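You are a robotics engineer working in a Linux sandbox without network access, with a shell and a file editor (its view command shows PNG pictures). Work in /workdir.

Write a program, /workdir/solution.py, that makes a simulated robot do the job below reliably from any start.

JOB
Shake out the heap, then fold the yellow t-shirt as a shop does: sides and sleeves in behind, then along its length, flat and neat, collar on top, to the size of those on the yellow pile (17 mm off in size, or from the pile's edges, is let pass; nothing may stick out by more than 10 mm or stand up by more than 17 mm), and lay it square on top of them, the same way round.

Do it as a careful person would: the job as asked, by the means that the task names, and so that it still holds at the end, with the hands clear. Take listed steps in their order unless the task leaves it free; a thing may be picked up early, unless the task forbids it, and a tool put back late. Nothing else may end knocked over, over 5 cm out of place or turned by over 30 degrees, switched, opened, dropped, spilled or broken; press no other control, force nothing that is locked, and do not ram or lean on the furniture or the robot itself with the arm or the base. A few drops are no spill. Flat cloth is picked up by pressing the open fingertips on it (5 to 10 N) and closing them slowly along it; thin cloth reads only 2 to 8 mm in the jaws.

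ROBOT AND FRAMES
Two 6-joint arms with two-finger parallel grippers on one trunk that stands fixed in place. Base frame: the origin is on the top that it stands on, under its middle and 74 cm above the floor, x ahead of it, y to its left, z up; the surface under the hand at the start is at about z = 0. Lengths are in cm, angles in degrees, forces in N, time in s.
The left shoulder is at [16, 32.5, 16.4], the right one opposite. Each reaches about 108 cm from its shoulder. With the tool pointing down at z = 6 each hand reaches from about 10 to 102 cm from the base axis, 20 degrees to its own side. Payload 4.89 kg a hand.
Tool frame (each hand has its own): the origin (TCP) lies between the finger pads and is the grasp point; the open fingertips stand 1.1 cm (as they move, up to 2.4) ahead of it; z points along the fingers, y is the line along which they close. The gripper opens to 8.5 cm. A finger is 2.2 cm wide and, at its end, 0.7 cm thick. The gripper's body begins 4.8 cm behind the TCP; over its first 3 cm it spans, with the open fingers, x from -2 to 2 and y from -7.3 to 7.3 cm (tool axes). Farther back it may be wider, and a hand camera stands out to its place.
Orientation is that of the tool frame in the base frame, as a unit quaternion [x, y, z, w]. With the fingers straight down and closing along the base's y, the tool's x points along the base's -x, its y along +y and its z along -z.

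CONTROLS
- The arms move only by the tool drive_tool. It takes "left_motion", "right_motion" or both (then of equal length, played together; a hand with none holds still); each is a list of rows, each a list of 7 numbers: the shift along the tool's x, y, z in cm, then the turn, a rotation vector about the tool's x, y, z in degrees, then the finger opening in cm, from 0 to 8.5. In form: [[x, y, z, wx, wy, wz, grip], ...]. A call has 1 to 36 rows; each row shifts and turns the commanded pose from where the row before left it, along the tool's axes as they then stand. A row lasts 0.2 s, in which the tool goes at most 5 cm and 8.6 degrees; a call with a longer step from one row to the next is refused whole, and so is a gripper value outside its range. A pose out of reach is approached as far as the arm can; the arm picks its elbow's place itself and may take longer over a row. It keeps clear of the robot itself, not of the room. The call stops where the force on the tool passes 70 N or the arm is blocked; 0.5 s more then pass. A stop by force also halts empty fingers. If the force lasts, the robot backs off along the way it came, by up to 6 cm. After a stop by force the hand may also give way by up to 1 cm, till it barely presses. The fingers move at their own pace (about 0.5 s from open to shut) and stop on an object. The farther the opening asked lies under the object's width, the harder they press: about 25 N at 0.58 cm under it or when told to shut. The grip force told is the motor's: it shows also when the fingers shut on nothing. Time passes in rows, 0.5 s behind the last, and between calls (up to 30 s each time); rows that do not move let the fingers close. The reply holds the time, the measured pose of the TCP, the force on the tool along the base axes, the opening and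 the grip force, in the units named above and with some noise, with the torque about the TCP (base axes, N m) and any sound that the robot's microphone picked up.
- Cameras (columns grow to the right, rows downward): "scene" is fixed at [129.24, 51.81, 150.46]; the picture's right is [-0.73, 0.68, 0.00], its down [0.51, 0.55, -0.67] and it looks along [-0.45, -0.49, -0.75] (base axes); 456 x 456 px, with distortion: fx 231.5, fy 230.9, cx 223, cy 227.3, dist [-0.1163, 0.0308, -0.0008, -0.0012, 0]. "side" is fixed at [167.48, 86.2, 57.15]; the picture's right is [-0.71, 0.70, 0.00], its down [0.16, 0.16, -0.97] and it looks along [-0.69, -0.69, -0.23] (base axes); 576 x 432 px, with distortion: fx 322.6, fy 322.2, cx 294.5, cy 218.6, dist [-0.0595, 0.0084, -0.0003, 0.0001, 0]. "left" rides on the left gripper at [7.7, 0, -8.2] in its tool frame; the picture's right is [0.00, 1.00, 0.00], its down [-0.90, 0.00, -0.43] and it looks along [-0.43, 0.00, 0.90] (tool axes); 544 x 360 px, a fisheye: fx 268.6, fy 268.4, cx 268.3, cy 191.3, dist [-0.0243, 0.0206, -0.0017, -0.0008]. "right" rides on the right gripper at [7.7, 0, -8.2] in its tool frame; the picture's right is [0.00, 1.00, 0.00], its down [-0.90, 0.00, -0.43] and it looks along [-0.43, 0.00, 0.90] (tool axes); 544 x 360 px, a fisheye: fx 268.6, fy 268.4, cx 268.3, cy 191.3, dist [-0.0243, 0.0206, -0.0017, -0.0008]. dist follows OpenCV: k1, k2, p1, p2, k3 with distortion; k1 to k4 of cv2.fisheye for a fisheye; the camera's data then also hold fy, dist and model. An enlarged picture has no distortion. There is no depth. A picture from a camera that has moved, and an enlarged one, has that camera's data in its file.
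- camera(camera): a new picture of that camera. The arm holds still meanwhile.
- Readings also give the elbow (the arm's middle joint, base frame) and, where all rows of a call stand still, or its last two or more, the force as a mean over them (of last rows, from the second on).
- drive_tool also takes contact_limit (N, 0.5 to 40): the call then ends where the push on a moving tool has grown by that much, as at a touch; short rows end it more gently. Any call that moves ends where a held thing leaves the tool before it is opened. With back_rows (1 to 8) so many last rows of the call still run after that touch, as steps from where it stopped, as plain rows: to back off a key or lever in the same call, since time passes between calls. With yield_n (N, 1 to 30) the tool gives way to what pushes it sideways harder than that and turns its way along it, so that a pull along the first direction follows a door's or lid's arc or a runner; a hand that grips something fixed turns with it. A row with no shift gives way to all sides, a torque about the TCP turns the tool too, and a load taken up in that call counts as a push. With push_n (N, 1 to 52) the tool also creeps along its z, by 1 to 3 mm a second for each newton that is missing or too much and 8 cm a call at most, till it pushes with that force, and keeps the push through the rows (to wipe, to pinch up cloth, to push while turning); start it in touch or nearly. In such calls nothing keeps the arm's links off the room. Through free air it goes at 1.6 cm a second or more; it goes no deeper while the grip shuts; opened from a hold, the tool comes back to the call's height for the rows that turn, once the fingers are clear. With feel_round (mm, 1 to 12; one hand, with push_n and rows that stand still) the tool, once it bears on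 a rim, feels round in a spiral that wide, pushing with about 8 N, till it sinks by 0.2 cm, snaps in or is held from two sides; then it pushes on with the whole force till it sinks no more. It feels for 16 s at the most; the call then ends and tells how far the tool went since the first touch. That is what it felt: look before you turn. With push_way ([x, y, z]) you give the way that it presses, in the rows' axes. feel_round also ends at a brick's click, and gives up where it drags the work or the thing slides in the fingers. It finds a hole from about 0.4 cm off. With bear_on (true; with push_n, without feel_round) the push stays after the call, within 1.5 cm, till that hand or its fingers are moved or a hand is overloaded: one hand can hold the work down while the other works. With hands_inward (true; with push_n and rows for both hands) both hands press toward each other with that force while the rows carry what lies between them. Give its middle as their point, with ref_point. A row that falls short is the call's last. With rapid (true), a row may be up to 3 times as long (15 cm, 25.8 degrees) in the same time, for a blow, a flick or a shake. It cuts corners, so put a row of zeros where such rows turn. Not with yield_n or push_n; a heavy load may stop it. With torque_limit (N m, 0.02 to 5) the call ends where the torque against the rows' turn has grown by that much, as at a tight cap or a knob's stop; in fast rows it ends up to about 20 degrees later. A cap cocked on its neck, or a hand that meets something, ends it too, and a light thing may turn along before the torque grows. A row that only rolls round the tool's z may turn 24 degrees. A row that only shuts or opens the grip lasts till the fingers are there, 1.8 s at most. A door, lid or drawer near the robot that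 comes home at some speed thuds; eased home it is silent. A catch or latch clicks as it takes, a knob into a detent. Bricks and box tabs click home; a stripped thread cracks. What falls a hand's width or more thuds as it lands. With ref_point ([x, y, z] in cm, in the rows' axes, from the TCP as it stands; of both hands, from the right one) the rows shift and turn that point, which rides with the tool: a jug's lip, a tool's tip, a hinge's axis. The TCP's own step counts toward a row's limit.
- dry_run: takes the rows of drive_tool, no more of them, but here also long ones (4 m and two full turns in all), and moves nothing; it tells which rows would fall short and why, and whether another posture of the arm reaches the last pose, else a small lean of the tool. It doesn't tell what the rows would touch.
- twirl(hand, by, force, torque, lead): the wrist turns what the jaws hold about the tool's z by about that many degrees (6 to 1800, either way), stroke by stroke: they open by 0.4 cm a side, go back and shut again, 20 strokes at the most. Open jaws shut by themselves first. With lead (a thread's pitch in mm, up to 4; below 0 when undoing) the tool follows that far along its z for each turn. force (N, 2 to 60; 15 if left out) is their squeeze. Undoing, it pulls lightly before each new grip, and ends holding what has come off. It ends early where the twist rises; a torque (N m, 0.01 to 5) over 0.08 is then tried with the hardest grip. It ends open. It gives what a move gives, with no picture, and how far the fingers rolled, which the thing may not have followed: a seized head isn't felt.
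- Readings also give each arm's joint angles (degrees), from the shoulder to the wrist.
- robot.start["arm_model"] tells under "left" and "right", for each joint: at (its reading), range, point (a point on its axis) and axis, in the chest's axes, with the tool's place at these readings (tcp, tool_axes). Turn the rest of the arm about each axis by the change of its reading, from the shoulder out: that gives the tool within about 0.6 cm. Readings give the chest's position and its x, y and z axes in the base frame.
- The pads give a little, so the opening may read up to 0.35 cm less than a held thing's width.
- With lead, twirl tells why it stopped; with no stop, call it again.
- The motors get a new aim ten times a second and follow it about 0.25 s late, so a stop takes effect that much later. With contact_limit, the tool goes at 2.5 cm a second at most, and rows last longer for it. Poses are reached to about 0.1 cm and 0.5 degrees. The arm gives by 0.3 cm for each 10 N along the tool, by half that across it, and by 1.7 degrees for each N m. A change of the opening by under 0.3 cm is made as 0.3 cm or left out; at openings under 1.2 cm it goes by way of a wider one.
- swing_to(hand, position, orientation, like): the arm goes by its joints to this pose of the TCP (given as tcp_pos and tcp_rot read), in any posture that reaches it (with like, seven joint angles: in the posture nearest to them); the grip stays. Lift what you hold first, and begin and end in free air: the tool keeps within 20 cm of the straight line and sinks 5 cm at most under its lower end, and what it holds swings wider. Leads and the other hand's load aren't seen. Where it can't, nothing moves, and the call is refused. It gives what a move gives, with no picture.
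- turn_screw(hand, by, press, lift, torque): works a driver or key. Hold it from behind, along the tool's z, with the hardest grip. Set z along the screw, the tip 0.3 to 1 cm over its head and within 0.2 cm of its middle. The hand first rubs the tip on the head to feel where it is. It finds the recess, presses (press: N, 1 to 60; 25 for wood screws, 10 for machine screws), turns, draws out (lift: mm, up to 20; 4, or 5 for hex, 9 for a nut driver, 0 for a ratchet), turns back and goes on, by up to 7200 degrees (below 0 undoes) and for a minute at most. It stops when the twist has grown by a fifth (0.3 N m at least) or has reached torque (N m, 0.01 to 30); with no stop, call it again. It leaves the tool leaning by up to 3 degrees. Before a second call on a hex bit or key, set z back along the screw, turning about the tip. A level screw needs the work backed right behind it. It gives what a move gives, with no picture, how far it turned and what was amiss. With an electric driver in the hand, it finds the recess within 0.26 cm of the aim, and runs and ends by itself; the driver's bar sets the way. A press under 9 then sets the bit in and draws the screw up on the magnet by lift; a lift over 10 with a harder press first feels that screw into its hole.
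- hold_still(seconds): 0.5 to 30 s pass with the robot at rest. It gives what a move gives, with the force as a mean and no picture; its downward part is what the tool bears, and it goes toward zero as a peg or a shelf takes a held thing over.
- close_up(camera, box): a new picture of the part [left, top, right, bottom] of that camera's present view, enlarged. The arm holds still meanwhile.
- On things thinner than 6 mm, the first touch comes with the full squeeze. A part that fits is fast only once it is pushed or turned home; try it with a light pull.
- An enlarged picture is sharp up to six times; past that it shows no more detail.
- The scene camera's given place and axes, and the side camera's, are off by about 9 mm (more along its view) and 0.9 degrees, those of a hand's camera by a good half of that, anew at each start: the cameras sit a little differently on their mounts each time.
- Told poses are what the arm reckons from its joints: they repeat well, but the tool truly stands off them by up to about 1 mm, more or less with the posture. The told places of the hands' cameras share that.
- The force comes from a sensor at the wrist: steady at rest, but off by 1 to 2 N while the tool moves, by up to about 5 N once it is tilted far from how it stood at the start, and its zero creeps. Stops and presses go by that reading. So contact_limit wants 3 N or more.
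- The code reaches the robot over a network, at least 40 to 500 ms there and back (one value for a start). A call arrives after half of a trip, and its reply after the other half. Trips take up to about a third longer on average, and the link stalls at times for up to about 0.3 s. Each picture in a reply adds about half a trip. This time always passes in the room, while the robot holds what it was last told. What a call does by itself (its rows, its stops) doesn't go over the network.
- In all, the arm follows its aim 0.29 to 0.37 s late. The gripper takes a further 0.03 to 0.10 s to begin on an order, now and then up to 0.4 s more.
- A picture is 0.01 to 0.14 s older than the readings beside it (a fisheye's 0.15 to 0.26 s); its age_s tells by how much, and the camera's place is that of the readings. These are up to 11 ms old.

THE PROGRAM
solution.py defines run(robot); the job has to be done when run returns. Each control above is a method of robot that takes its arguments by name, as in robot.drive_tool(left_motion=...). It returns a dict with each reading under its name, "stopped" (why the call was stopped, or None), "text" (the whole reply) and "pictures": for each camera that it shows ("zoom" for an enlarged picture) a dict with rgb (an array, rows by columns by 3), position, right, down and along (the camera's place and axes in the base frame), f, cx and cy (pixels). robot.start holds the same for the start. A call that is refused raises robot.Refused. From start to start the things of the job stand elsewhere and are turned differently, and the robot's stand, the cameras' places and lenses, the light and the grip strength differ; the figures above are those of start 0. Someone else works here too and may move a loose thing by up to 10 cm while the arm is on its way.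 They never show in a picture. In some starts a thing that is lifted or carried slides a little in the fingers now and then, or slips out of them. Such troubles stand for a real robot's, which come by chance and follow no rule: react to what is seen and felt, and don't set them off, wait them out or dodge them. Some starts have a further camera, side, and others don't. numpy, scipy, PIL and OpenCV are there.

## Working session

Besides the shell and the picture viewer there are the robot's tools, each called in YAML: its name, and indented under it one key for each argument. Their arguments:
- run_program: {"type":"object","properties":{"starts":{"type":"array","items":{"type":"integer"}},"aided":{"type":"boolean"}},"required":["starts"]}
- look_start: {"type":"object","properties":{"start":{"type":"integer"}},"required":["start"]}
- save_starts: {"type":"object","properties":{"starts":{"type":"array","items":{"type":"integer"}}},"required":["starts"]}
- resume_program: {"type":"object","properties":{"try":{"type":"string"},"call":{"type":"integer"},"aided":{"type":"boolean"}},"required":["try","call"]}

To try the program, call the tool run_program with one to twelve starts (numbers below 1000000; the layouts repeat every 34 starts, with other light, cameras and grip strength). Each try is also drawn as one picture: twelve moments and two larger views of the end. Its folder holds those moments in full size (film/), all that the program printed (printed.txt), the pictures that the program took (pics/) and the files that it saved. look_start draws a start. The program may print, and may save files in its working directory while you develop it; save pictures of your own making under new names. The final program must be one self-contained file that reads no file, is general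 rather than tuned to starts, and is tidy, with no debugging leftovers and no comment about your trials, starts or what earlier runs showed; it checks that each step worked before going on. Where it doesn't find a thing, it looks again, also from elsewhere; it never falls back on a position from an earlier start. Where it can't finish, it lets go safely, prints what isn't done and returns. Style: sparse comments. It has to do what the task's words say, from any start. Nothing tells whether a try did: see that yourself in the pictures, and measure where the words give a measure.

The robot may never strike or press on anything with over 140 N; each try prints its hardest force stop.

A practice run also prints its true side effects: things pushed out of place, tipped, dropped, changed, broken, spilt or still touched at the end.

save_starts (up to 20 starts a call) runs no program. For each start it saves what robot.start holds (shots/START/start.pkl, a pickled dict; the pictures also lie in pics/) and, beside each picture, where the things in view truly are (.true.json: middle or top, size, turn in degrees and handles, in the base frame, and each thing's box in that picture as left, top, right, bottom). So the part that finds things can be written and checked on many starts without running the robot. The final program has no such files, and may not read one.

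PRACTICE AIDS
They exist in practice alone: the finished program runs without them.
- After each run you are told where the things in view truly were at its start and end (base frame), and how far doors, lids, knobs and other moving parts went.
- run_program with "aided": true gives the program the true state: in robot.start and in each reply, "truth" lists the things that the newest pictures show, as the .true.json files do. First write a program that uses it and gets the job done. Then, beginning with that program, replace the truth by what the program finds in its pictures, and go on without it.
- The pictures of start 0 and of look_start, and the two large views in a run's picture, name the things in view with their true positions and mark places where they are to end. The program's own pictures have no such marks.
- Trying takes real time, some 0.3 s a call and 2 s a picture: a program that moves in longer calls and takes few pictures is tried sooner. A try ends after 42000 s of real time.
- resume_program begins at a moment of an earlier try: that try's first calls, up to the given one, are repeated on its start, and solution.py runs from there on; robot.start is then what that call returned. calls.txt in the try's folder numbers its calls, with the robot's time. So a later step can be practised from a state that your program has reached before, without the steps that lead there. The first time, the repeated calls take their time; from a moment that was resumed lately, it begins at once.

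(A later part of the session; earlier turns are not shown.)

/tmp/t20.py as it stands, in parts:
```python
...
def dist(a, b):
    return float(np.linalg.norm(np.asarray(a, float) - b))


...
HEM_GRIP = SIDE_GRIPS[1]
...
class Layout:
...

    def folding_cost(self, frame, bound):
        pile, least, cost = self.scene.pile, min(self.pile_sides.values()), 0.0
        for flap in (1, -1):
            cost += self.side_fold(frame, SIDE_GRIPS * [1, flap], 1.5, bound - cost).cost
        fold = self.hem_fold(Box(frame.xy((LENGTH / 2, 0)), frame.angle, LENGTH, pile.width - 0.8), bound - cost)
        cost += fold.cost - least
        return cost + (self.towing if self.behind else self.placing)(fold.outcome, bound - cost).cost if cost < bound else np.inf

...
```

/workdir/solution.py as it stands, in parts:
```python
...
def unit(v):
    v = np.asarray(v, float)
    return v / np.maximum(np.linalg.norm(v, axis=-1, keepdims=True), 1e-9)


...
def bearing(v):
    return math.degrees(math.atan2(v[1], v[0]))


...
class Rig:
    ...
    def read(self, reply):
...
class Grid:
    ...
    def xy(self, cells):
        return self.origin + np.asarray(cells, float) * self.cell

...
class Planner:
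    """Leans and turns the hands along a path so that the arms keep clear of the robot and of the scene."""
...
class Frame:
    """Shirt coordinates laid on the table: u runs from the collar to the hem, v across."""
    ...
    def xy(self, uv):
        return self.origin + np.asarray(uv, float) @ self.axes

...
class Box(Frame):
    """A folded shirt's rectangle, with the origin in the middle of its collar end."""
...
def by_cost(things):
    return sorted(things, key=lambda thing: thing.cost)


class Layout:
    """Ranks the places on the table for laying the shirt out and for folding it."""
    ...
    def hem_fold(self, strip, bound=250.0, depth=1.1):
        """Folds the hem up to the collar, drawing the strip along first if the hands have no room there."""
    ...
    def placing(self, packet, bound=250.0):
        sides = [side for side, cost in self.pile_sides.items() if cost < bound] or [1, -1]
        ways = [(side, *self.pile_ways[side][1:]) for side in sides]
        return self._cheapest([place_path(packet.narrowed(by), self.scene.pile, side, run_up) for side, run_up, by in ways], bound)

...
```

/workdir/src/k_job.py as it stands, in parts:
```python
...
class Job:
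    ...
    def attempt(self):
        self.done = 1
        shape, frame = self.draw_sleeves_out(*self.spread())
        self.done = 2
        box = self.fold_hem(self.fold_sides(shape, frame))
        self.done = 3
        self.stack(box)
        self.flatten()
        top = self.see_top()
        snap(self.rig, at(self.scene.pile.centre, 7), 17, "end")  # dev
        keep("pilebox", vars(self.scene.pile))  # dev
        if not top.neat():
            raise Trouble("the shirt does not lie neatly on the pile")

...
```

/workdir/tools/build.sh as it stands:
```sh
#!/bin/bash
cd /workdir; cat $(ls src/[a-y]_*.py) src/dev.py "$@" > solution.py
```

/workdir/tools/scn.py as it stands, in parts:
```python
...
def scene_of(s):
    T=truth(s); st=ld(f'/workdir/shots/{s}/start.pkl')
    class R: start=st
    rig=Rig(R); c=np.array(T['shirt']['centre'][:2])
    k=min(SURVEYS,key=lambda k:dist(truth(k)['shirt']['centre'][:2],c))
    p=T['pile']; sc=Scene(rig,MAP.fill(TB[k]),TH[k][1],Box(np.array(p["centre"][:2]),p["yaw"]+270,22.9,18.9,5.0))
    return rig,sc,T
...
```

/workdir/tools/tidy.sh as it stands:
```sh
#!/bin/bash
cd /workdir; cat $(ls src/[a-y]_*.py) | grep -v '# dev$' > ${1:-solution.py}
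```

```bash
cd /workdir; tools/build.sh; cp solution.py /tmp/dev20.py; cat tools/scn.py | head -20; cat > /tmp/fl2.py <<'E'
exec(open('/workdir/tools/scn.py').read())
log=lambda *a:None
for s in map(int,sys.argv[1:]):
    rig,sc,T=scene_of(s); print('==',s)
    L=Layout(Planner(rig,sc))
    for side in (1,-1):
      for lay in by_cost(L.folding[side])[:4]:
        fr=Frame(lay.end-41.2*lay.way,bearing(lay.way))
        f=L.hem_fold(Box(fr.xy((22,0)),fr.angle,44,sc.pile.width-.8)); p=L.placing(f.outcome)
        st=p.states; line=unit(st[:,0,:2]-st[:,1,:2]); inw=np.array([-(st[:,0,4:6]*line).sum(1),(st[:,1,4:6]*line).sum(1)])
        m=np.isin(p.stages,('lift','lay'))
        print(side,lay.end.round(),round(bearing(lay.way)),'cost',round(lay.cost,1),'place',round(p.cost,1),'inward',inw[0][m].round().astype(int).tolist(),inw[1][m].round().astype(int).tolist(),flush=True)
E
export OMP_NUM_THREADS=1; (timeout 300 python /tmp/fl2.py 0 > /tmp/f0.txt 2>&1 &); timeout 300 python /tmp/fl2.py 3 > /tmp/f3.txt 2>&1; sleep 15; cat /tmp/f0.txt /tmp/f3.txt
```

```text
exec(open('/workdir/tools/lib.py').read())
TB=ld('/tmp/TB.pkl');TH=ld('/tmp/TH.pkl')
HANDSET={28:dict(centre=[4.5,-20,4],yaw=-90),32:dict(centre=[10.5,-21,4],yaw=-108)}
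def truth(s):
    T={'pile':HANDSET[s]} if s in HANDSET else {}
    for f in glob.glob(f'/workdir/shots/{s}/pics/*.true.json'):
        for t in json.load(open(f))['things']:
            if t['name']=='yellow t-shirt': T['shirt']=t
            if t['name']=='folded yellow t-shirt' and t['centre'][2]>3: T['pile']=t
    return T
def scene_of(s):
    T=truth(s); st=ld(f'/workdir/shots/{s}/start.pkl')
    class R: start=st
    rig=Rig(R); c=np.array(T['shirt']['centre'][:2])
    k=min(SURVEYS,key=lambda k:dist(truth(k)['shirt']['centre'][:2],c))
    p=T['pile']; sc=Scene(rig,MAP.fill(TB[k]),TH[k][1],Box(np.array(p["centre"][:2]),p["yaw"]+270,22.9,18.9,5.0))
    return rig,sc,T
def show(pl,rig):
    if pl.states is None: return 'none'
    L=pl.states[...,4:6]; n=np.linalg.norm(L,axis=-1)
== 0
1 [ 23. -19.] -120 cost 27.0 place 12.5 inward [-10, -10, -10, -10, -10, -10, -10, -10, -10, -4, -4, -4, -4, -5, -10, -10, -10] [-10, -10, -10, -10, -10, -10, -10, -10, -11, -6, -7, -2, -1, -5, -10, -10, -10]
1 [25. 17.] 90 cost 33.3 place 6.5 inward [-15, -15, -15, -15, -15, -15, -15, -15, -15, -11, -11, -10, -14, -15, -15, -15, -15, -15] [-15, -15, -15, -15, -15, -15, -15, -15, -15, -15, -14, -10, -11, -10, -10, -10, -10, -15]
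1 [59. 17.] 30 cost 38.7 place 27.0 inward [-15, -15, -15, -15, -15, -15, -15, -16, -20, -24, -34, -28, -18, -18, -19, -19, -19] [-15, -15, -15, -15, -15, -15, -15, -15, -10, -6, 8, 2, 2, -8, -8, -7, -6]
1 [ 15. -27.] -120 cost 48.2 place 14.0 inward [-5, -10, -10, -10, -10, -10, -10, -10, -10, -4, -4, -4, -4, -4, -10, -10, -10] [-10, -10, -10, -10, -10, -10, -10, -10, -10, -11, -7, -2, -1, -6, -10, -10, -10]
-1 [16.  5.] 180 cost 32.4 place 12.7 inward [-10, -10, -10, -10, -10, -10, -10, -10, -10, -4, -4, -4, -4, -5, -10, -10, -10] [-10, -10, -10, -10, -10, -10, -10, -10, -11, -11, -7, -2, -1, -6, -10, -10, -10]
-1 [ 25. -17.] -120 cost 32.9 place 12.5 inward [-10, -10, -10, -10, -10, -10, -10, -10, -10, -4, -4, -4, -4, -5, -10, -10, -10] [-10, -10, -10, -10, -10, -10, -10, -10, -11, -11, -7, -2, -1, -5, -10, -10, -10]
-1 [11.  0.] 180 cost 44.8 place 12.6 inward [-10, -10, -10, -10, -10, -10, -10, -10, -10, -4, -4, -4, -4, -5, -10, -10, -10] [-10, -10, -10, -10, -10, -10, -10, -10, -11, -6, -7, -2, -1, -5, -10, -10, -10]
-1 [21. 10.] 180 cost 49.8 place 12.7 inward [-10, -10, -10, -10, -10, -10, -10, -10, -10, -4, -4, -4, -4, -5, -10, -10, -10] [-10, -10, -10, -10, -10, -10, -10, -10, -11, -11, -7, -2, -1, -6, -10, -10, -10]
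== 3
1 [ 23. -17.] -120 cost 15.4 place 10.1 inward [-10, -10, -10, -10, -10, -10, -10, -10, -10, -10, -19, -19, -15, -15, -15, -15, -15] [-10, -10, -10, -10, -10, -10, -10, -10, -10, -10, -6, -6, -5, -5, -5, -5, -10]
1 [30. 22.] 90 cost 26.2 place 9.5 inward [-15, -15, -15, -15, -15, -15, -15, -15, -15, -15, -15, -20, -19, -19, -20, -15, -15, -15] [-15, -15, -15, -15, -15, -15, -15, -15, -15, -15, -10, -5, -6, -6, -10, -10, -10, -10]
1 [ 30. -17.] -90 cost 30.8 place 12.2 inward [-10, -10, -10, -10, -10, -5, 0, -6, -10, -9, -9, -19, -19, -15, -15, -15, -15, -15] [-10, -10, -10, -10, -10, -10, -10, -10, -15, -16, -7, -6, -6, -5, -5, -5, -5, -10]
1 [25. 17.] 90 cost 32.1 place 9.7 inward [-15, -15, -15, -15, -15, -15, -15, -15, -15, -15, -15, -15, -20, -19, -19, -20, -15, -15, -15] [-15, -15, -15, -15, -15, -15, -15, -15, -15, -15, -15, -10, -5, -6, -6, -10, -10, -10, -10]
-1 [ 23. -17.] -120 cost 19.9 place 10.1 inward [-10, -10, -10, -10, -10, -10, -10, -10, -10, -10, -19, -19, -15, -15, -15, -15, -15] [-10, -10, -10, -10, -10, -10, -10, -10, -10, -10, -6, -6, -5, -5, -5, -5, -10]
-1 [18. 10.] 180 cost 23.1 place 8.8 inward [-15, -15, -15, -15, -15, -15, -15, -15, -15, -9, -8, -8, -14, -15, -20, -15, -15] [-15, -15, -15, -15, -15, -15, -15, -15, -16, -12, -9, -8, -6, -5, -5, -10, -15]
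-1 [ 30. -12.] -120 cost 23.4 place 10.0 inward [-10, -10, -10, -10, -10, -10, -10, -10, -10, -10, -19, -19, -15, -15, -15, -15, -15] [-10, -10, -10, -10, -10, -10, -10, -15, -15, -10, -6, -6, -5, -5, -5, -5, -10]
-1 [30. 21.] 105 cost 32.1 place 9.4 inward [-15, -15, -15, -15, -15, -15, -15, -15, -15, -15, -20, -19, -19, -19, -20, -15, -15, -15] [-15, -15, -15, -15, -15, -15, -15, -15, -15, -10, -10, -6, -6, -6, -10, -10, -10, -10]
```

```bash
cd /workdir; python - <<'E'
p='src/h_places.py'; s=open(p).read()
s=s.replace('''    def folding_cost(self, frame, bound):''','''    def shun(self, frame):
        """Makes the folding places near that one dearer, so that a further attempt is made elsewhere."""
        for lay in self.folding[1] + self.folding[-1]:
            if dist(lay.end, frame.xy((HEM_GRIP[0], 0))) < 10 and lay.way @ frame.axes[0] > 0.9:
                lay.cost += 12

    def folding_cost(self, frame, bound):''',1); open(p,'w').write(s)
p='src/k_job.py'; s=open(p).read()
s=s.replace('''        self.done = 2
''','''        self.layout.shun(frame)
        self.done = 2
''',1); open(p,'w').write(s)
E
tools/tidy.sh; python -m py_compile solution.py; cp solution.py /tmp/t20.py; export OMP_NUM_THREADS=1; (SOL=/tmp/t20.py BAD=1 SLIP=1 timeout 500 python tools/sim.py 3 > /tmp/fake/b3.txt 2>&1 &) ; SOL=/tmp/t20.py timeout 560 python tools/sim.py 20 > /tmp/fake/b20.txt 2>&1; cat /tmp/fake/b3.txt /tmp/fake/b20.txt; python -c "
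import random
r=random.SystemRandom(); s=[r.randrange(1000,1000000) for _ in range(12)]; print(s); print([x%34 for x in s])"
```

```text
== start 3
   FAKE slip
Beginning again: the shirt slipped out of a hand
   FAKE line [51.5 18.1] -120.0
   FAKE -> rect [ 62.6 -12.6] 135.0 face -1
   FAKE -> flat [43.9 19.4] -120.0 face 1.0
   FAKE -> flat [43.7 19.5] -120.0 face 1.0
   FAKE tugged 7.0
   FAKE tugged -6.9
   FAKE -> fold1 [43.7 19.5] -120.0 face 1.0
   FAKE -> fold2 [43.7 19.5] -120.0 face 1.0
   FAKE -> fold3 [43.7 19.5] -120.0 face 1.0
   placed at [[8.2, 6.9], [8.2, -6.5]]
   FAKE -> done [43.7 19.5] -120.0 face 1.0
Beginning again: the shirt does not lie neatly on the pile
   FAKE line [ 19.1 -11. ] 30.0
   FAKE -> rect [ 6.6 10.7] -15.0 face 1.0
   FAKE -> flat [ 30. -20.] 90.0 face 1.0
   FAKE tugged -7.0
   FAKE tugged 6.9
   FAKE -> fold1 [ 30.1 -20. ] 90.0 face 1.0
   FAKE -> fold2 [ 30.1 -20. ] 90.0 face 1.0
   FAKE -> fold3 [ 30.1 -20. ] 90.0 face 1.0
   placed at [[8.1, 6.7], [8.1, -6.5]]
   FAKE -> done [ 30.1 -20. ] 90.0 face 1.0
The shirt lies folded on the pile.
== end 3 done clock 573 awake 115 minroom 3.5 cpu 220
== start 20
   FAKE line [-25.2  38.2] -135.1
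   FAKE -> rect [-53.3  47.8] -60.0 face 1
   FAKE -> flat [-52.   28.7] -30.0 face 1.0
   FAKE tugged 7.0
   FAKE tugged -6.9
   FAKE -> fold1 [-52.   28.8] -30.0 face 1.0
   FAKE -> fold2 [-52.   28.8] -30.0 face 1.0
   FAKE -> fold3 [-52.   28.8] -30.0 face 1.0
   FAKE towed [-18.4 -11.2] -60.3
   placed at [[8.2, -6.4], [8.2, 6.5]]
   FAKE -> done [-18.4 -11.2] -60.3 face 1.0
The shirt lies folded on the pile.
== end 20 done clock 330 awake 56 minroom 3.1 cpu 340
[211683, 579619, 932414, 86035, 700125, 323555, 934795, 662078, 952065, 567385, 549492, 26398]
[33, 21, 32, 15, 31, 11, 33, 30, 31, 27, 18, 14]
```

run_program:
  starts: [211683,579619,932414,86035,700125,323555,934795,662078,952065,567385,549492,26398]
  aided: false

```text
start 211683: the program ran to its end; ended at 460 s after 186 calls; force stops 0; side effects: none; picture: runs/020_start211683/film.png
truly, at the start (base frame, cm): yellow t-shirt middle [10.8, 17.6, 3.2], its own corners (two of the hem, then the upper outer ends) [[16.7, 12.3, 0.1], [11.0, 16.8, 0.1], [14.3, 28.0, 0.1], [9.2, 8.3, 0.1]], the middle of its top edge [6.5, 25.1, 0.5], 20% lying open; folded yellow t-shirt middle [39.1, 31.7, 3.9], turned 68.0 degrees; folded yellow t-shirt middle [39.3, 32.3, 1.8], turned 66.0 degrees; stock board middle [39.2, 32.0, 0.4], turned 67.0 degrees
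truly, at the end (base frame, cm): yellow t-shirt middle [40.3, 31.5, 6.2], its own corners (two of the hem, then the upper outer ends) [[30.3, 30.0, 5.4], [33.6, 38.0, 5.5], [37.2, 33.6, 6.2], [39.6, 36.8, 6.9]], the middle of its top edge [29.1, 35.0, 5.1], 29% lying open; folded yellow t-shirt middle [39.1, 31.7, 3.9], turned 68.0 degrees; folded yellow t-shirt middle [39.3, 32.3, 1.8], turned 66.0 degrees; stock board middle [39.2, 32.0, 0.4], turned 67.0 degrees
truly, parts that move: brown carton back bottom flap turns from 90 (shut) to 0 (open) degrees: 0 at the start, 0 to 0 on the way, 0 at the end; brown carton left bottom flap turns from 90 (shut) to 0 (open) degrees: 0 at the start, 0 to 0 on the way, 0 at the end
The shirt lies folded on the pile.

start 579619: the program ran to its end; ended at 364 s after 145 calls; force stops 0; side effects: none; picture: runs/020_start579619/film.png
truly, at the start (base frame, cm): yellow t-shirt middle [44.2, -11.9, 3.2], its own corners (two of the hem, then the upper outer ends) [[52.1, -11.5, 0.1], [44.9, -12.4, 0.1], [39.3, -2.1, 0.1], [49.7, -19.6, 0.1]], the middle of its top edge [35.8, -9.7, 0.5], 21% lying open; folded yellow t-shirt middle [42.7, -46.8, 3.9], turned -71.0 degrees; folded yellow t-shirt middle [43.1, -47.1, 1.8], turned -72.0 degrees; stock board middle [42.8, -47.1, 0.4], turned -71.0 degrees; fern print tea towel middle [61.4, 32.2, 2.9], its own corners [[50.6, 35.4, 0.1], [58.2, 25.8, 0.1], [64.9, 26.1, 0.1], [59.9, 41.2, 0.1]], 22% lying open
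truly, at the end (base frame, cm): yellow t-shirt middle [40.9, -47.0, 6.2], its own corners (two of the hem, then the upper outer ends) [[47.0, -42.5, 5.4], [48.8, -47.5, 5.3], [42.5, -42.6, 6.8], [46.0, -48.6, 6.6]], the middle of its top edge [52.2, -41.8, 5.1], 29% lying open; fern print tea towel middle [61.4, 32.2, 2.9], its own corners [[50.6, 35.4, 0.1], [58.2, 25.8, 0.1], [64.9, 26.1, 0.1], [59.9, 41.2, 0.1]], 22% lying open; folded yellow t-shirt middle [42.7, -46.8, 3.9], turned -71.0 degrees; folded yellow t-shirt middle [43.1, -47.1, 1.8], turned -72.0 degrees; stock board middle [42.8, -47.1, 0.4], turned -71.0 degrees
The shirt lies folded on the pile.

start 932414: the program ran to its end; ended at 1315 s after 396 calls; force stops 0; side effects: none; picture: runs/020_start932414/film.png
truly, at the start (base frame, cm): yellow t-shirt middle [14.8, 9.9, 3.2], its own corners (two of the hem, then the upper outer ends) [[6.9, 9.5, 0.1], [14.1, 10.4, 0.1], [19.7, 0.1, 0.1], [9.3, 17.6, 0.1]], the middle of its top edge [23.2, 7.7, 0.5], 20% lying open; fern print tea towel middle [31.4, 52.2, 2.9], its own corners [[20.6, 55.4, 0.1], [28.2, 45.8, 0.1], [34.9, 46.1, 0.1], [29.9, 61.2, 0.1]], 22% lying open
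truly, at the end (base frame, cm): yellow t-shirt middle [9.7, -18.6, 6.2], its own corners (two of the hem, then the upper outer ends) [[18.6, -11.4, 5.6], [17.5, -27.6, 5.5], [15.2, -15.8, 6.6], [14.9, -21.2, 6.3]], the middle of its top edge [21.5, -21.3, 5.1], 29% lying open; fern print tea towel middle [31.7, 51.9, 2.3], its own corners [[20.9, 54.7, 0.1], [28.6, 45.7, 0.1], [34.9, 46.0, 0.1], [29.9, 61.2, 0.1]], 22% lying open; folded yellow t-shirt middle [10.7, -19.4, 3.9], turned -106.0 degrees; folded yellow t-shirt middle [10.6, -20.1, 1.8], turned -108.0 degrees; stock board middle [10.6, -20.4, 0.4], turned -110.0 degrees
Beginning again: the shirt is not folded to size
The shirt lies folded on the pile.

start 86035: the program ran to its end; ended at 1035 s after 370 calls; force stops 0; side effects: none; picture: runs/020_start86035/film.png
truly, at the start (base frame, cm): yellow t-shirt middle [4.3, 15.7, 3.2], its own corners (two of the hem, then the upper outer ends) [[9.6, 21.7, 0.1], [5.1, 15.9, 0.1], [-6.1, 19.2, 0.1], [13.6, 14.2, 0.1]], the middle of its top edge [-3.2, 11.4, 0.5], 21% lying open; folded yellow t-shirt middle [28.2, -13.4, 3.9], turned -52.0 degrees; folded yellow t-shirt middle [29.0, -14.2, 1.8], turned -54.0 degrees; stock board middle [28.3, -13.6, 0.4], turned -53.0 degrees
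truly, at the end (base frame, cm): yellow t-shirt middle [26.8, -14.3, 6.4], its own corners (two of the hem, then the upper outer ends) [[31.4, -4.4, 5.4], [33.5, -11.1, 5.6], [31.0, -14.5, 6.1], [33.0, -15.1, 6.8]], the middle of its top edge [36.0, -6.5, 5.1], 27% lying open; folded yellow t-shirt middle [28.1, -13.4, 3.9], turned -52.0 degrees; folded yellow t-shirt middle [29.0, -14.2, 1.8], turned -54.0 degrees; stock board middle [28.3, -13.6, 0.4], turned -53.0 degrees
The shirt lies folded on the pile.

start 700125: the program ran to its end; ended at 353 s after 150 calls; force stops 0; side effects: none; picture: runs/020_start700125/film.png
truly, at the start (base frame, cm): yellow t-shirt middle [12.5, 18.5, 3.2], its own corners (two of the hem, then the upper outer ends) [[6.6, 23.7, 0.1], [12.4, 19.3, 0.1], [9.1, 8.0, 0.1], [14.1, 27.8, 0.1]], the middle of its top edge [16.9, 11.0, 0.5], 21% lying open; folded yellow t-shirt middle [34.5, 43.0, 3.9], turned 42.0 degrees; folded yellow t-shirt middle [35.0, 43.7, 1.8], turned 40.0 degrees; stock board middle [34.7, 43.2, 0.4], turned 41.0 degrees
truly, at the end (base frame, cm): yellow t-shirt middle [35.3, 41.8, 6.1], its own corners (two of the hem, then the upper outer ends) [[27.1, 46.3, 5.5], [32.5, 51.1, 5.5], [31.1, 42.3, 6.5], [36.5, 44.4, 6.3]], the middle of its top edge [26.1, 50.0, 5.1], 29% lying open; folded yellow t-shirt middle [34.5, 43.0, 3.9], turned 42.0 degrees; folded yellow t-shirt middle [35.0, 43.7, 1.8], turned 40.0 degrees; stock board middle [34.7, 43.2, 0.4], turned 41.0 degrees
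truly, parts that move: brown carton back wall turns from 90 (shut) to 0 (open) degrees: 178 at the start, 178 to 178 on the way, 178 at the end; brown carton back bottom flap turns from 90 (shut) to 0 (open) degrees: 0 at the start, 0 to 0 on the way, 0 at the end; brown carton left wall turns from 90 (shut) to 0 (open) degrees: 2 at the start, 2 to 2 on the way, 2 at the end; brown carton left bottom flap turns from 90 (shut) to 0 (open) degrees: 0 at the start, 0 to 0 on the way, 0 at the end
The shirt lies folded on the pile.

start 323555: the program ran to its end; ended at 403 s after 149 calls; force stops 0; side effects: none; picture: runs/020_start323555/film.png
truly, at the start (base frame, cm): yellow t-shirt middle [34.8, -10.1, 3.2], its own corners (two of the hem, then the upper outer ends) [[26.9, -10.5, 0.1], [34.1, -9.6, 0.1], [39.7, -19.9, 0.1], [29.3, -2.4, 0.1]], the middle of its top edge [43.2, -12.3, 0.5], 20% lying open; folded yellow t-shirt middle [34.0, -49.7, 3.9], turned -85.0 degrees; folded yellow t-shirt middle [34.4, -49.9, 1.8], turned -87.0 degrees; stock board middle [34.0, -50.0, 0.4], turned -86.0 degrees; fern print tea towel middle [51.4, 32.2, 2.9], its own corners [[40.6, 35.4, 0.1], [48.2, 25.8, 0.1], [54.9, 26.1, 0.1], [49.9, 41.2, 0.1]], 22% lying open
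truly, at the end (base frame, cm): yellow t-shirt middle [32.6, -50.2, 6.1], its own corners (two of the hem, then the upper outer ends) [[41.1, -45.2, 5.4], [41.6, -53.6, 5.4], [35.9, -46.2, 6.1], [35.4, -53.6, 6.5]], the middle of its top edge [44.6, -49.0, 5.1], 28% lying open; fern print tea towel middle [51.4, 32.2, 2.9], its own corners [[40.6, 35.4, 0.1], [48.2, 25.8, 0.1], [54.9, 26.1, 0.1], [49.9, 41.2, 0.1]], 22% lying open; folded yellow t-shirt middle [34.0, -49.7, 3.9], turned -85.0 degrees; folded yellow t-shirt middle [34.4, -49.9, 1.8], turned -87.0 degrees; stock board middle [34.0, -50.0, 0.4], turned -86.0 degrees
The shirt lies folded on the pile.

start 934795: the program ran to its end; ended at 1369 s after 536 calls; force stops 0; side effects: none; picture: runs/020_start934795/film.png
truly, at the start (base frame, cm): yellow t-shirt middle [10.8, 17.6, 3.2], its own corners (two of the hem, then the upper outer ends) [[16.7, 12.3, 0.1], [11.0, 16.8, 0.1], [14.3, 28.0, 0.1], [9.2, 8.3, 0.1]], the middle of its top edge [6.5, 25.1, 0.5], 20% lying open; folded yellow t-shirt middle [39.1, 31.7, 3.9], turned 68.0 degrees; folded yellow t-shirt middle [39.3, 32.3, 1.8], turned 66.0 degrees; stock board middle [39.2, 32.0, 0.4], turned 67.0 degrees
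truly, at the end (base frame, cm): yellow t-shirt middle [56.7, 6.7, 1.4], its own corners (two of the hem, then the upper outer ends) [[48.3, -9.5, 1.8], [52.3, -5.1, 0.2], [46.2, 10.1, 0.1], [58.5, 16.3, 1.3]], the middle of its top edge [52.2, 16.4, 2.0], 30% lying open; folded yellow t-shirt middle [39.1, 31.8, 3.9], turned 67.0 degrees; folded yellow t-shirt middle [39.2, 32.5, 1.8], turned 66.0 degrees; stock board middle [39.2, 32.1, 0.4], turned 66.0 degrees
Beginning again: the shirt does not lie neatly on the pile
Beginning again: the shirt slipped out of a hand
Beginning again: the shirt does not lie neatly on the pile
Stopped: the shirt is not to be seen. Not done: shaking the shirt out, folding it, laying it neatly on the pile.

start 662078: the program ran to its end; ended at 348 s after 133 calls; force stops 0; side effects: none; picture: runs/020_start662078/film.png
truly, at the start (base frame, cm): yellow t-shirt middle [10.8, 17.6, 3.2], its own corners (two of the hem, then the upper outer ends) [[16.7, 12.3, 0.1], [11.0, 16.8, 0.1], [14.3, 28.0, 0.1], [9.2, 8.3, 0.1]], the middle of its top edge [6.5, 25.1, 0.5], 20% lying open; folded yellow t-shirt middle [43.6, 34.8, 3.9], turned 36.0 degrees; folded yellow t-shirt middle [44.5, 35.6, 1.8], turned 34.0 degrees; stock board middle [43.8, 35.0, 0.4], turned 35.0 degrees
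truly, at the end (base frame, cm): yellow t-shirt middle [44.7, 33.4, 6.2], its own corners (two of the hem, then the upper outer ends) [[36.3, 37.8, 5.1], [43.0, 40.3, 6.1], [42.6, 34.5, 6.7], [44.5, 38.0, 7.0]], the middle of its top edge [36.9, 43.0, 5.1], 30% lying open; folded yellow t-shirt middle [43.6, 34.8, 3.9], turned 36.0 degrees; folded yellow t-shirt middle [44.5, 35.6, 1.8], turned 34.0 degrees; stock board middle [43.8, 35.0, 0.4], turned 35.0 degrees
The shirt lies folded on the pile.

start 952065: the program ran to its end; ended at 369 s after 149 calls; force stops 0; side effects: none; picture: runs/020_start952065/film.png
truly, at the start (base frame, cm): yellow t-shirt middle [12.5, 18.5, 3.2], its own corners (two of the hem, then the upper outer ends) [[6.6, 23.7, 0.1], [12.4, 19.3, 0.1], [9.1, 8.0, 0.1], [14.1, 27.8, 0.1]], the middle of its top edge [16.9, 11.0, 0.5], 21% lying open; folded yellow t-shirt middle [34.5, 43.0, 3.9], turned 42.0 degrees; folded yellow t-shirt middle [35.0, 43.7, 1.8], turned 40.0 degrees; stock board middle [34.7, 43.2, 0.4], turned 41.0 degrees
truly, at the end (base frame, cm): yellow t-shirt middle [35.6, 42.3, 6.2], its own corners (two of the hem, then the upper outer ends) [[26.4, 46.1, 5.5], [32.0, 51.2, 5.4], [31.3, 46.3, 6.4], [36.3, 46.8, 7.0]], the middle of its top edge [27.4, 50.5, 5.1], 28% lying open; folded yellow t-shirt middle [34.5, 43.0, 3.9], turned 42.0 degrees; folded yellow t-shirt middle [35.0, 43.7, 1.8], turned 40.0 degrees; stock board middle [34.7, 43.2, 0.4], turned 41.0 degrees
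The shirt lies folded on the pile.

start 567385: the program ran to its end; ended at 415 s after 169 calls; force stops 0; side effects: none; picture: runs/020_start567385/film.png
truly, at the start (base frame, cm): yellow t-shirt middle [10.8, 17.6, 3.2], its own corners (two of the hem, then the upper outer ends) [[16.7, 12.3, 0.1], [11.0, 16.8, 0.1], [14.3, 28.0, 0.1], [9.2, 8.3, 0.1]], the middle of its top edge [6.5, 25.1, 0.5], 20% lying open; folded yellow t-shirt middle [41.7, 33.2, 3.9], turned 13.0 degrees; folded yellow t-shirt middle [42.0, 33.0, 1.8], turned 11.0 degrees; stock board middle [42.0, 33.3, 0.4], turned 12.0 degrees
truly, at the end (base frame, cm): yellow t-shirt middle [42.2, 32.1, 6.2], its own corners (two of the hem, then the upper outer ends) [[36.4, 41.2, 5.6], [42.9, 41.5, 6.0], [41.6, 34.7, 6.2], [41.8, 33.4, 6.6]], the middle of its top edge [38.1, 42.9, 5.1], 28% lying open; folded yellow t-shirt middle [41.7, 33.2, 3.9], turned 13.0 degrees; folded yellow t-shirt middle [42.0, 33.0, 1.8], turned 11.0 degrees; stock board middle [42.0, 33.3, 0.4], turned 12.0 degrees
The shirt lies folded on the pile.

start 549492: the program ran to its end; ended at 370 s after 141 calls; force stops 0; side effects: none; picture: runs/020_start549492/film.png
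truly, at the start (base frame, cm): yellow t-shirt middle [10.8, 17.6, 3.2], its own corners (two of the hem, then the upper outer ends) [[16.7, 12.3, 0.1], [11.0, 16.8, 0.1], [14.3, 28.0, 0.1], [9.2, 8.3, 0.1]], the middle of its top edge [6.5, 25.1, 0.5], 20% lying open; folded yellow t-shirt middle [41.3, 35.6, 3.9], turned 62.0 degrees; folded yellow t-shirt middle [41.2, 36.0, 1.8], turned 61.0 degrees; stock board middle [41.5, 35.9, 0.4], turned 61.0 degrees
truly, at the end (base frame, cm): yellow t-shirt middle [42.5, 35.6, 6.2], its own corners (two of the hem, then the upper outer ends) [[32.6, 36.6, 5.6], [37.2, 42.1, 5.3], [42.6, 36.8, 6.3], [41.4, 39.6, 7.0]], the middle of its top edge [30.6, 39.8, 5.0], 29% lying open; folded yellow t-shirt middle [41.3, 35.6, 3.9], turned 62.0 degrees; folded yellow t-shirt middle [41.2, 36.0, 1.8], turned 61.0 degrees; stock board middle [41.5, 35.9, 0.4], turned 61.0 degrees
The shirt lies folded on the pile.

start 26398: the program ran to its end; ended at 421 s after 164 calls; force stops 0; side effects: none; picture: runs/020_start26398/film.png
truly, at the start (base frame, cm): yellow t-shirt middle [34.2, -11.9, 3.2], its own corners (two of the hem, then the upper outer ends) [[42.1, -11.5, 0.1], [34.9, -12.4, 0.1], [29.3, -2.1, 0.1], [39.7, -19.6, 0.1]], the middle of its top edge [25.8, -9.7, 0.5], 21% lying open; folded yellow t-shirt middle [35.7, -50.1, 3.9], turned -66.0 degrees; folded yellow t-shirt middle [36.0, -50.8, 1.8], turned -68.0 degrees; stock board middle [35.8, -50.4, 0.4], turned -67.0 degrees
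truly, at the end (base frame, cm): yellow t-shirt middle [33.4, -51.2, 6.1], its own corners (two of the hem, then the upper outer ends) [[39.1, -45.4, 5.8], [42.1, -50.8, 5.3], [34.8, -47.2, 6.6], [38.6, -52.6, 6.2]], the middle of its top edge [44.2, -45.2, 5.1], 28% lying open; fern print tea towel middle [51.4, 32.2, 2.9], its own corners [[40.6, 35.4, 0.1], [48.2, 25.8, 0.1], [54.9, 26.1, 0.1], [49.9, 41.2, 0.1]], 22% lying open; folded yellow t-shirt middle [35.7, -50.1, 3.9], turned -66.0 degrees; folded yellow t-shirt middle [36.0, -50.8, 1.8], turned -68.0 degrees; stock board middle [35.8, -50.4, 0.4], turned -67.0 degrees
The shirt lies folded on the pile.
```

```bash
cd /workdir; cp solution.py old/solution020.py; cp -r src old/src020; ls runs/020_start934795 runs/020_start934795/pics | head -150; cat runs/020_start934795/printed.txt
```

```text
runs/020_start934795:
calls.txt
film
film.png
pics
printed.txt
solution.py

runs/020_start934795/pics:
000_left.json
000_left.png
000_right.json
000_right.png
000_scene.json
000_scene.png
000_side.json
000_side.png
003_left.json
003_left.png
004_right.json
004_right.png
008_left.json
008_left.png
009_right.json
009_right.png
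013_left.json
013_left.png
014_right.json
014_right.png
018_left.json
018_left.png
019_right.json
019_right.png
023_zoom.json
023_zoom.png
027_zoom.json
027_zoom.png
031_zoom.json
031_zoom.png
035_zoom.json
035_zoom.png
046_zoom.json
046_zoom.png
049_zoom.json
049_zoom.png
067_zoom.json
067_zoom.png
071_zoom.json
071_zoom.png
074_zoom.json
074_zoom.png
078_zoom.json
078_zoom.png
092_zoom.json
092_zoom.png
095_zoom.json
095_zoom.png
108_zoom.json
108_zoom.png
111_zoom.json
111_zoom.png
127_zoom.json
127_zoom.png
130_zoom.json
130_zoom.png
133_zoom.json
133_zoom.png
137_zoom.json
137_zoom.png
153_zoom.json
153_zoom.png
156_zoom.json
156_zoom.png
160_zoom.json
160_zoom.png
163_zoom.json
163_zoom.png
175_zoom.json
175_zoom.png
178_zoom.json
178_zoom.png
191_zoom.json
191_zoom.png
194_zoom.json
194_zoom.png
203_zoom.json
203_zoom.png
206_zoom.json
206_zoom.png
216_zoom.json
216_zoom.png
219_zoom.json
219_zoom.png
229_zoom.json
229_zoom.png
232_zoom.json
232_zoom.png
242_zoom.json
242_zoom.png
245_zoom.json
245_zoom.png
256_zoom.json
256_zoom.png
259_zoom.json
259_zoom.png
263_zoom.json
263_zoom.png
266_zoom.json
266_zoom.png
285_zoom.json
285_zoom.png
288_zoom.json
288_zoom.png
292_zoom.json
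292_zoom.png
296_zoom.json
296_zoom.png
305_zoom.json
305_zoom.png
308_zoom.json
308_zoom.png
312_zoom.json
312_zoom.png
315_zoom.json
315_zoom.png
328_zoom.json
328_zoom.png
331_zoom.json
331_zoom.png
334_zoom.json
334_zoom.png
337_zoom.json
337_zoom.png
340_zoom.json
340_zoom.png
343_zoom.json
343_zoom.png
357_zoom.json
357_zoom.png
360_zoom.json
360_zoom.png
363_zoom.json
363_zoom.png
367_zoom.json
367_zoom.png
379_zoom.json
379_zoom.png
383_zoom.json
383_zoom.png
386_zoom.json
Beginning again: the shirt does not lie neatly on the pile
Beginning again: the shirt slipped out of a hand
Beginning again: the shirt does not lie neatly on the pile
Stopped: the shirt is not to be seen. Not done: shaking the shirt out, folding it, laying it neatly on the pile.
```

View /workdir/runs/020_start934795/film.png

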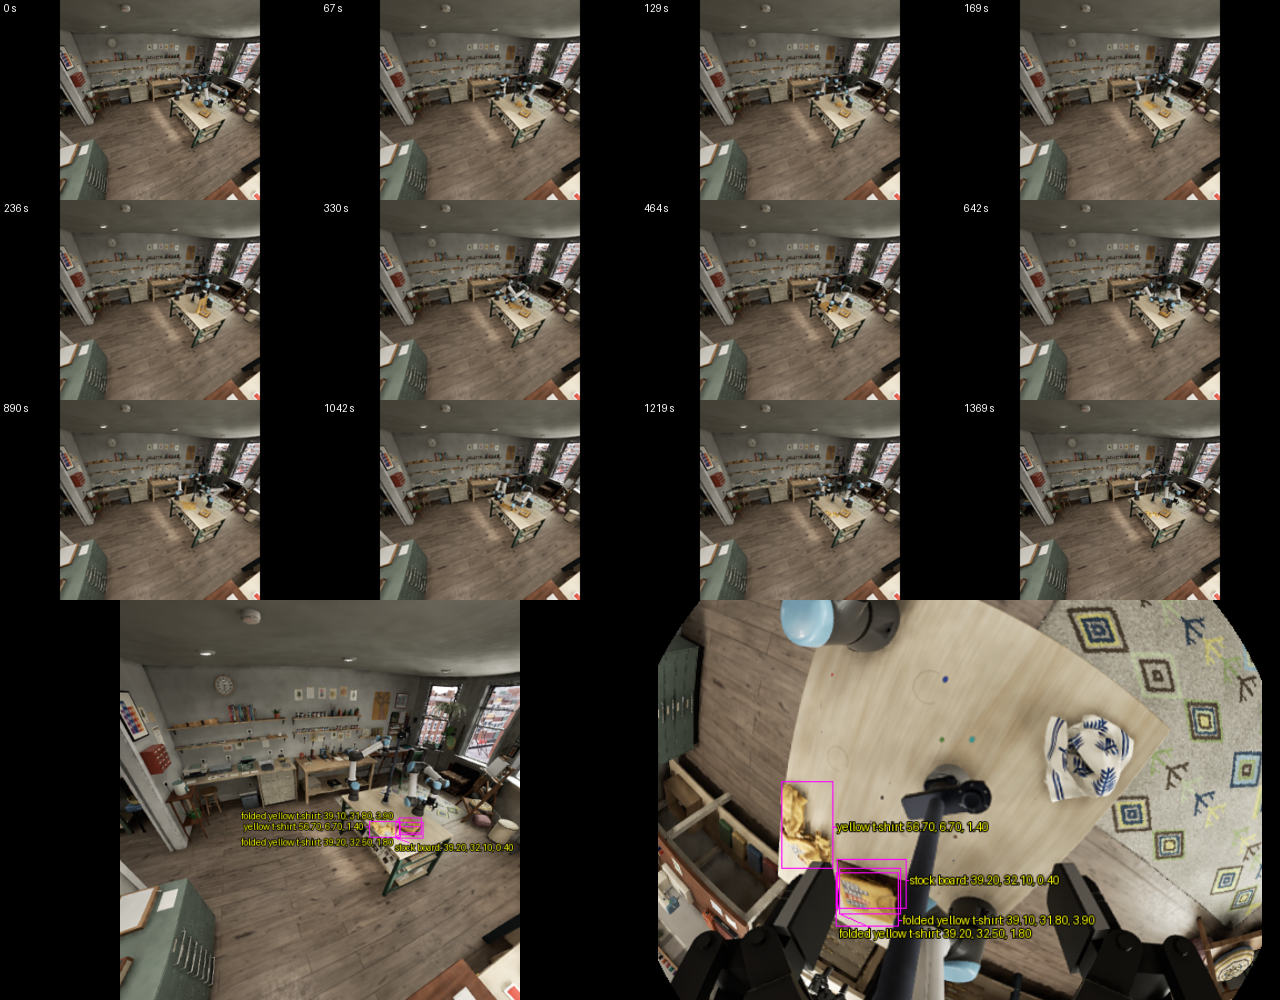

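```bash
cd /workdir; cat > /tmp/mont.py <<'E'
import sys,glob,os,numpy as np,cv2
d=sys.argv[1]; lo,hi=int(sys.argv[2]),int(sys.argv[3]); out=sys.argv[4]; step=int(sys.argv[5]) if len(sys.argv)>5 else 1
fs=[f for f in sorted(glob.glob(d+'/pics/*.png')) if lo<=int(os.path.basename(f)[:3])<=hi][::step]
W=260; T=[]
for f in fs:
    im=cv2.imread(f); s=W/max(im.shape[:2]); im=cv2.resize(im,None,fx=s,fy=s,interpolation=cv2.INTER_AREA); t=np.zeros((W,W,3),'u1'); t[:im.shape[0],:im.shape[1]]=im
    cv2.putText(t,os.path.basename(f)[:3],(3,16),0,.55,(0,0,255),2); T.append(t)
n=6
while len(T)%n: T.append(T[0]*0)
cv2.imwrite(out,np.vstack([np.hstack(T[k:k+n]) for k in range(0,len(T),n)]))
E
python /tmp/mont.py runs/020_start934795 20 270 view/a.png 1; python /tmp/mont.py runs/020_start934795 271 600 view/b.png 2; head -5 runs/020_start934795/calls.txt; cat runs/020_start934795/pics/023_zoom.json
```

```text
1 2.7 s drive_tool
2 3.9 s hold_still
3 4.2 s camera
4 4.5 s camera
5 7.6 s drive_tool
{"position": [38.39, 33.07, 45.69], "right": [-0.9794, 0.2008, -0.0237], "down": [0.1932, 0.9636, 0.1847], "along": [0.06, 0.1764, -0.9825], "f": 502.3, "cx": 269.8, "cy": 410.2, "age_s": 0.188}
```

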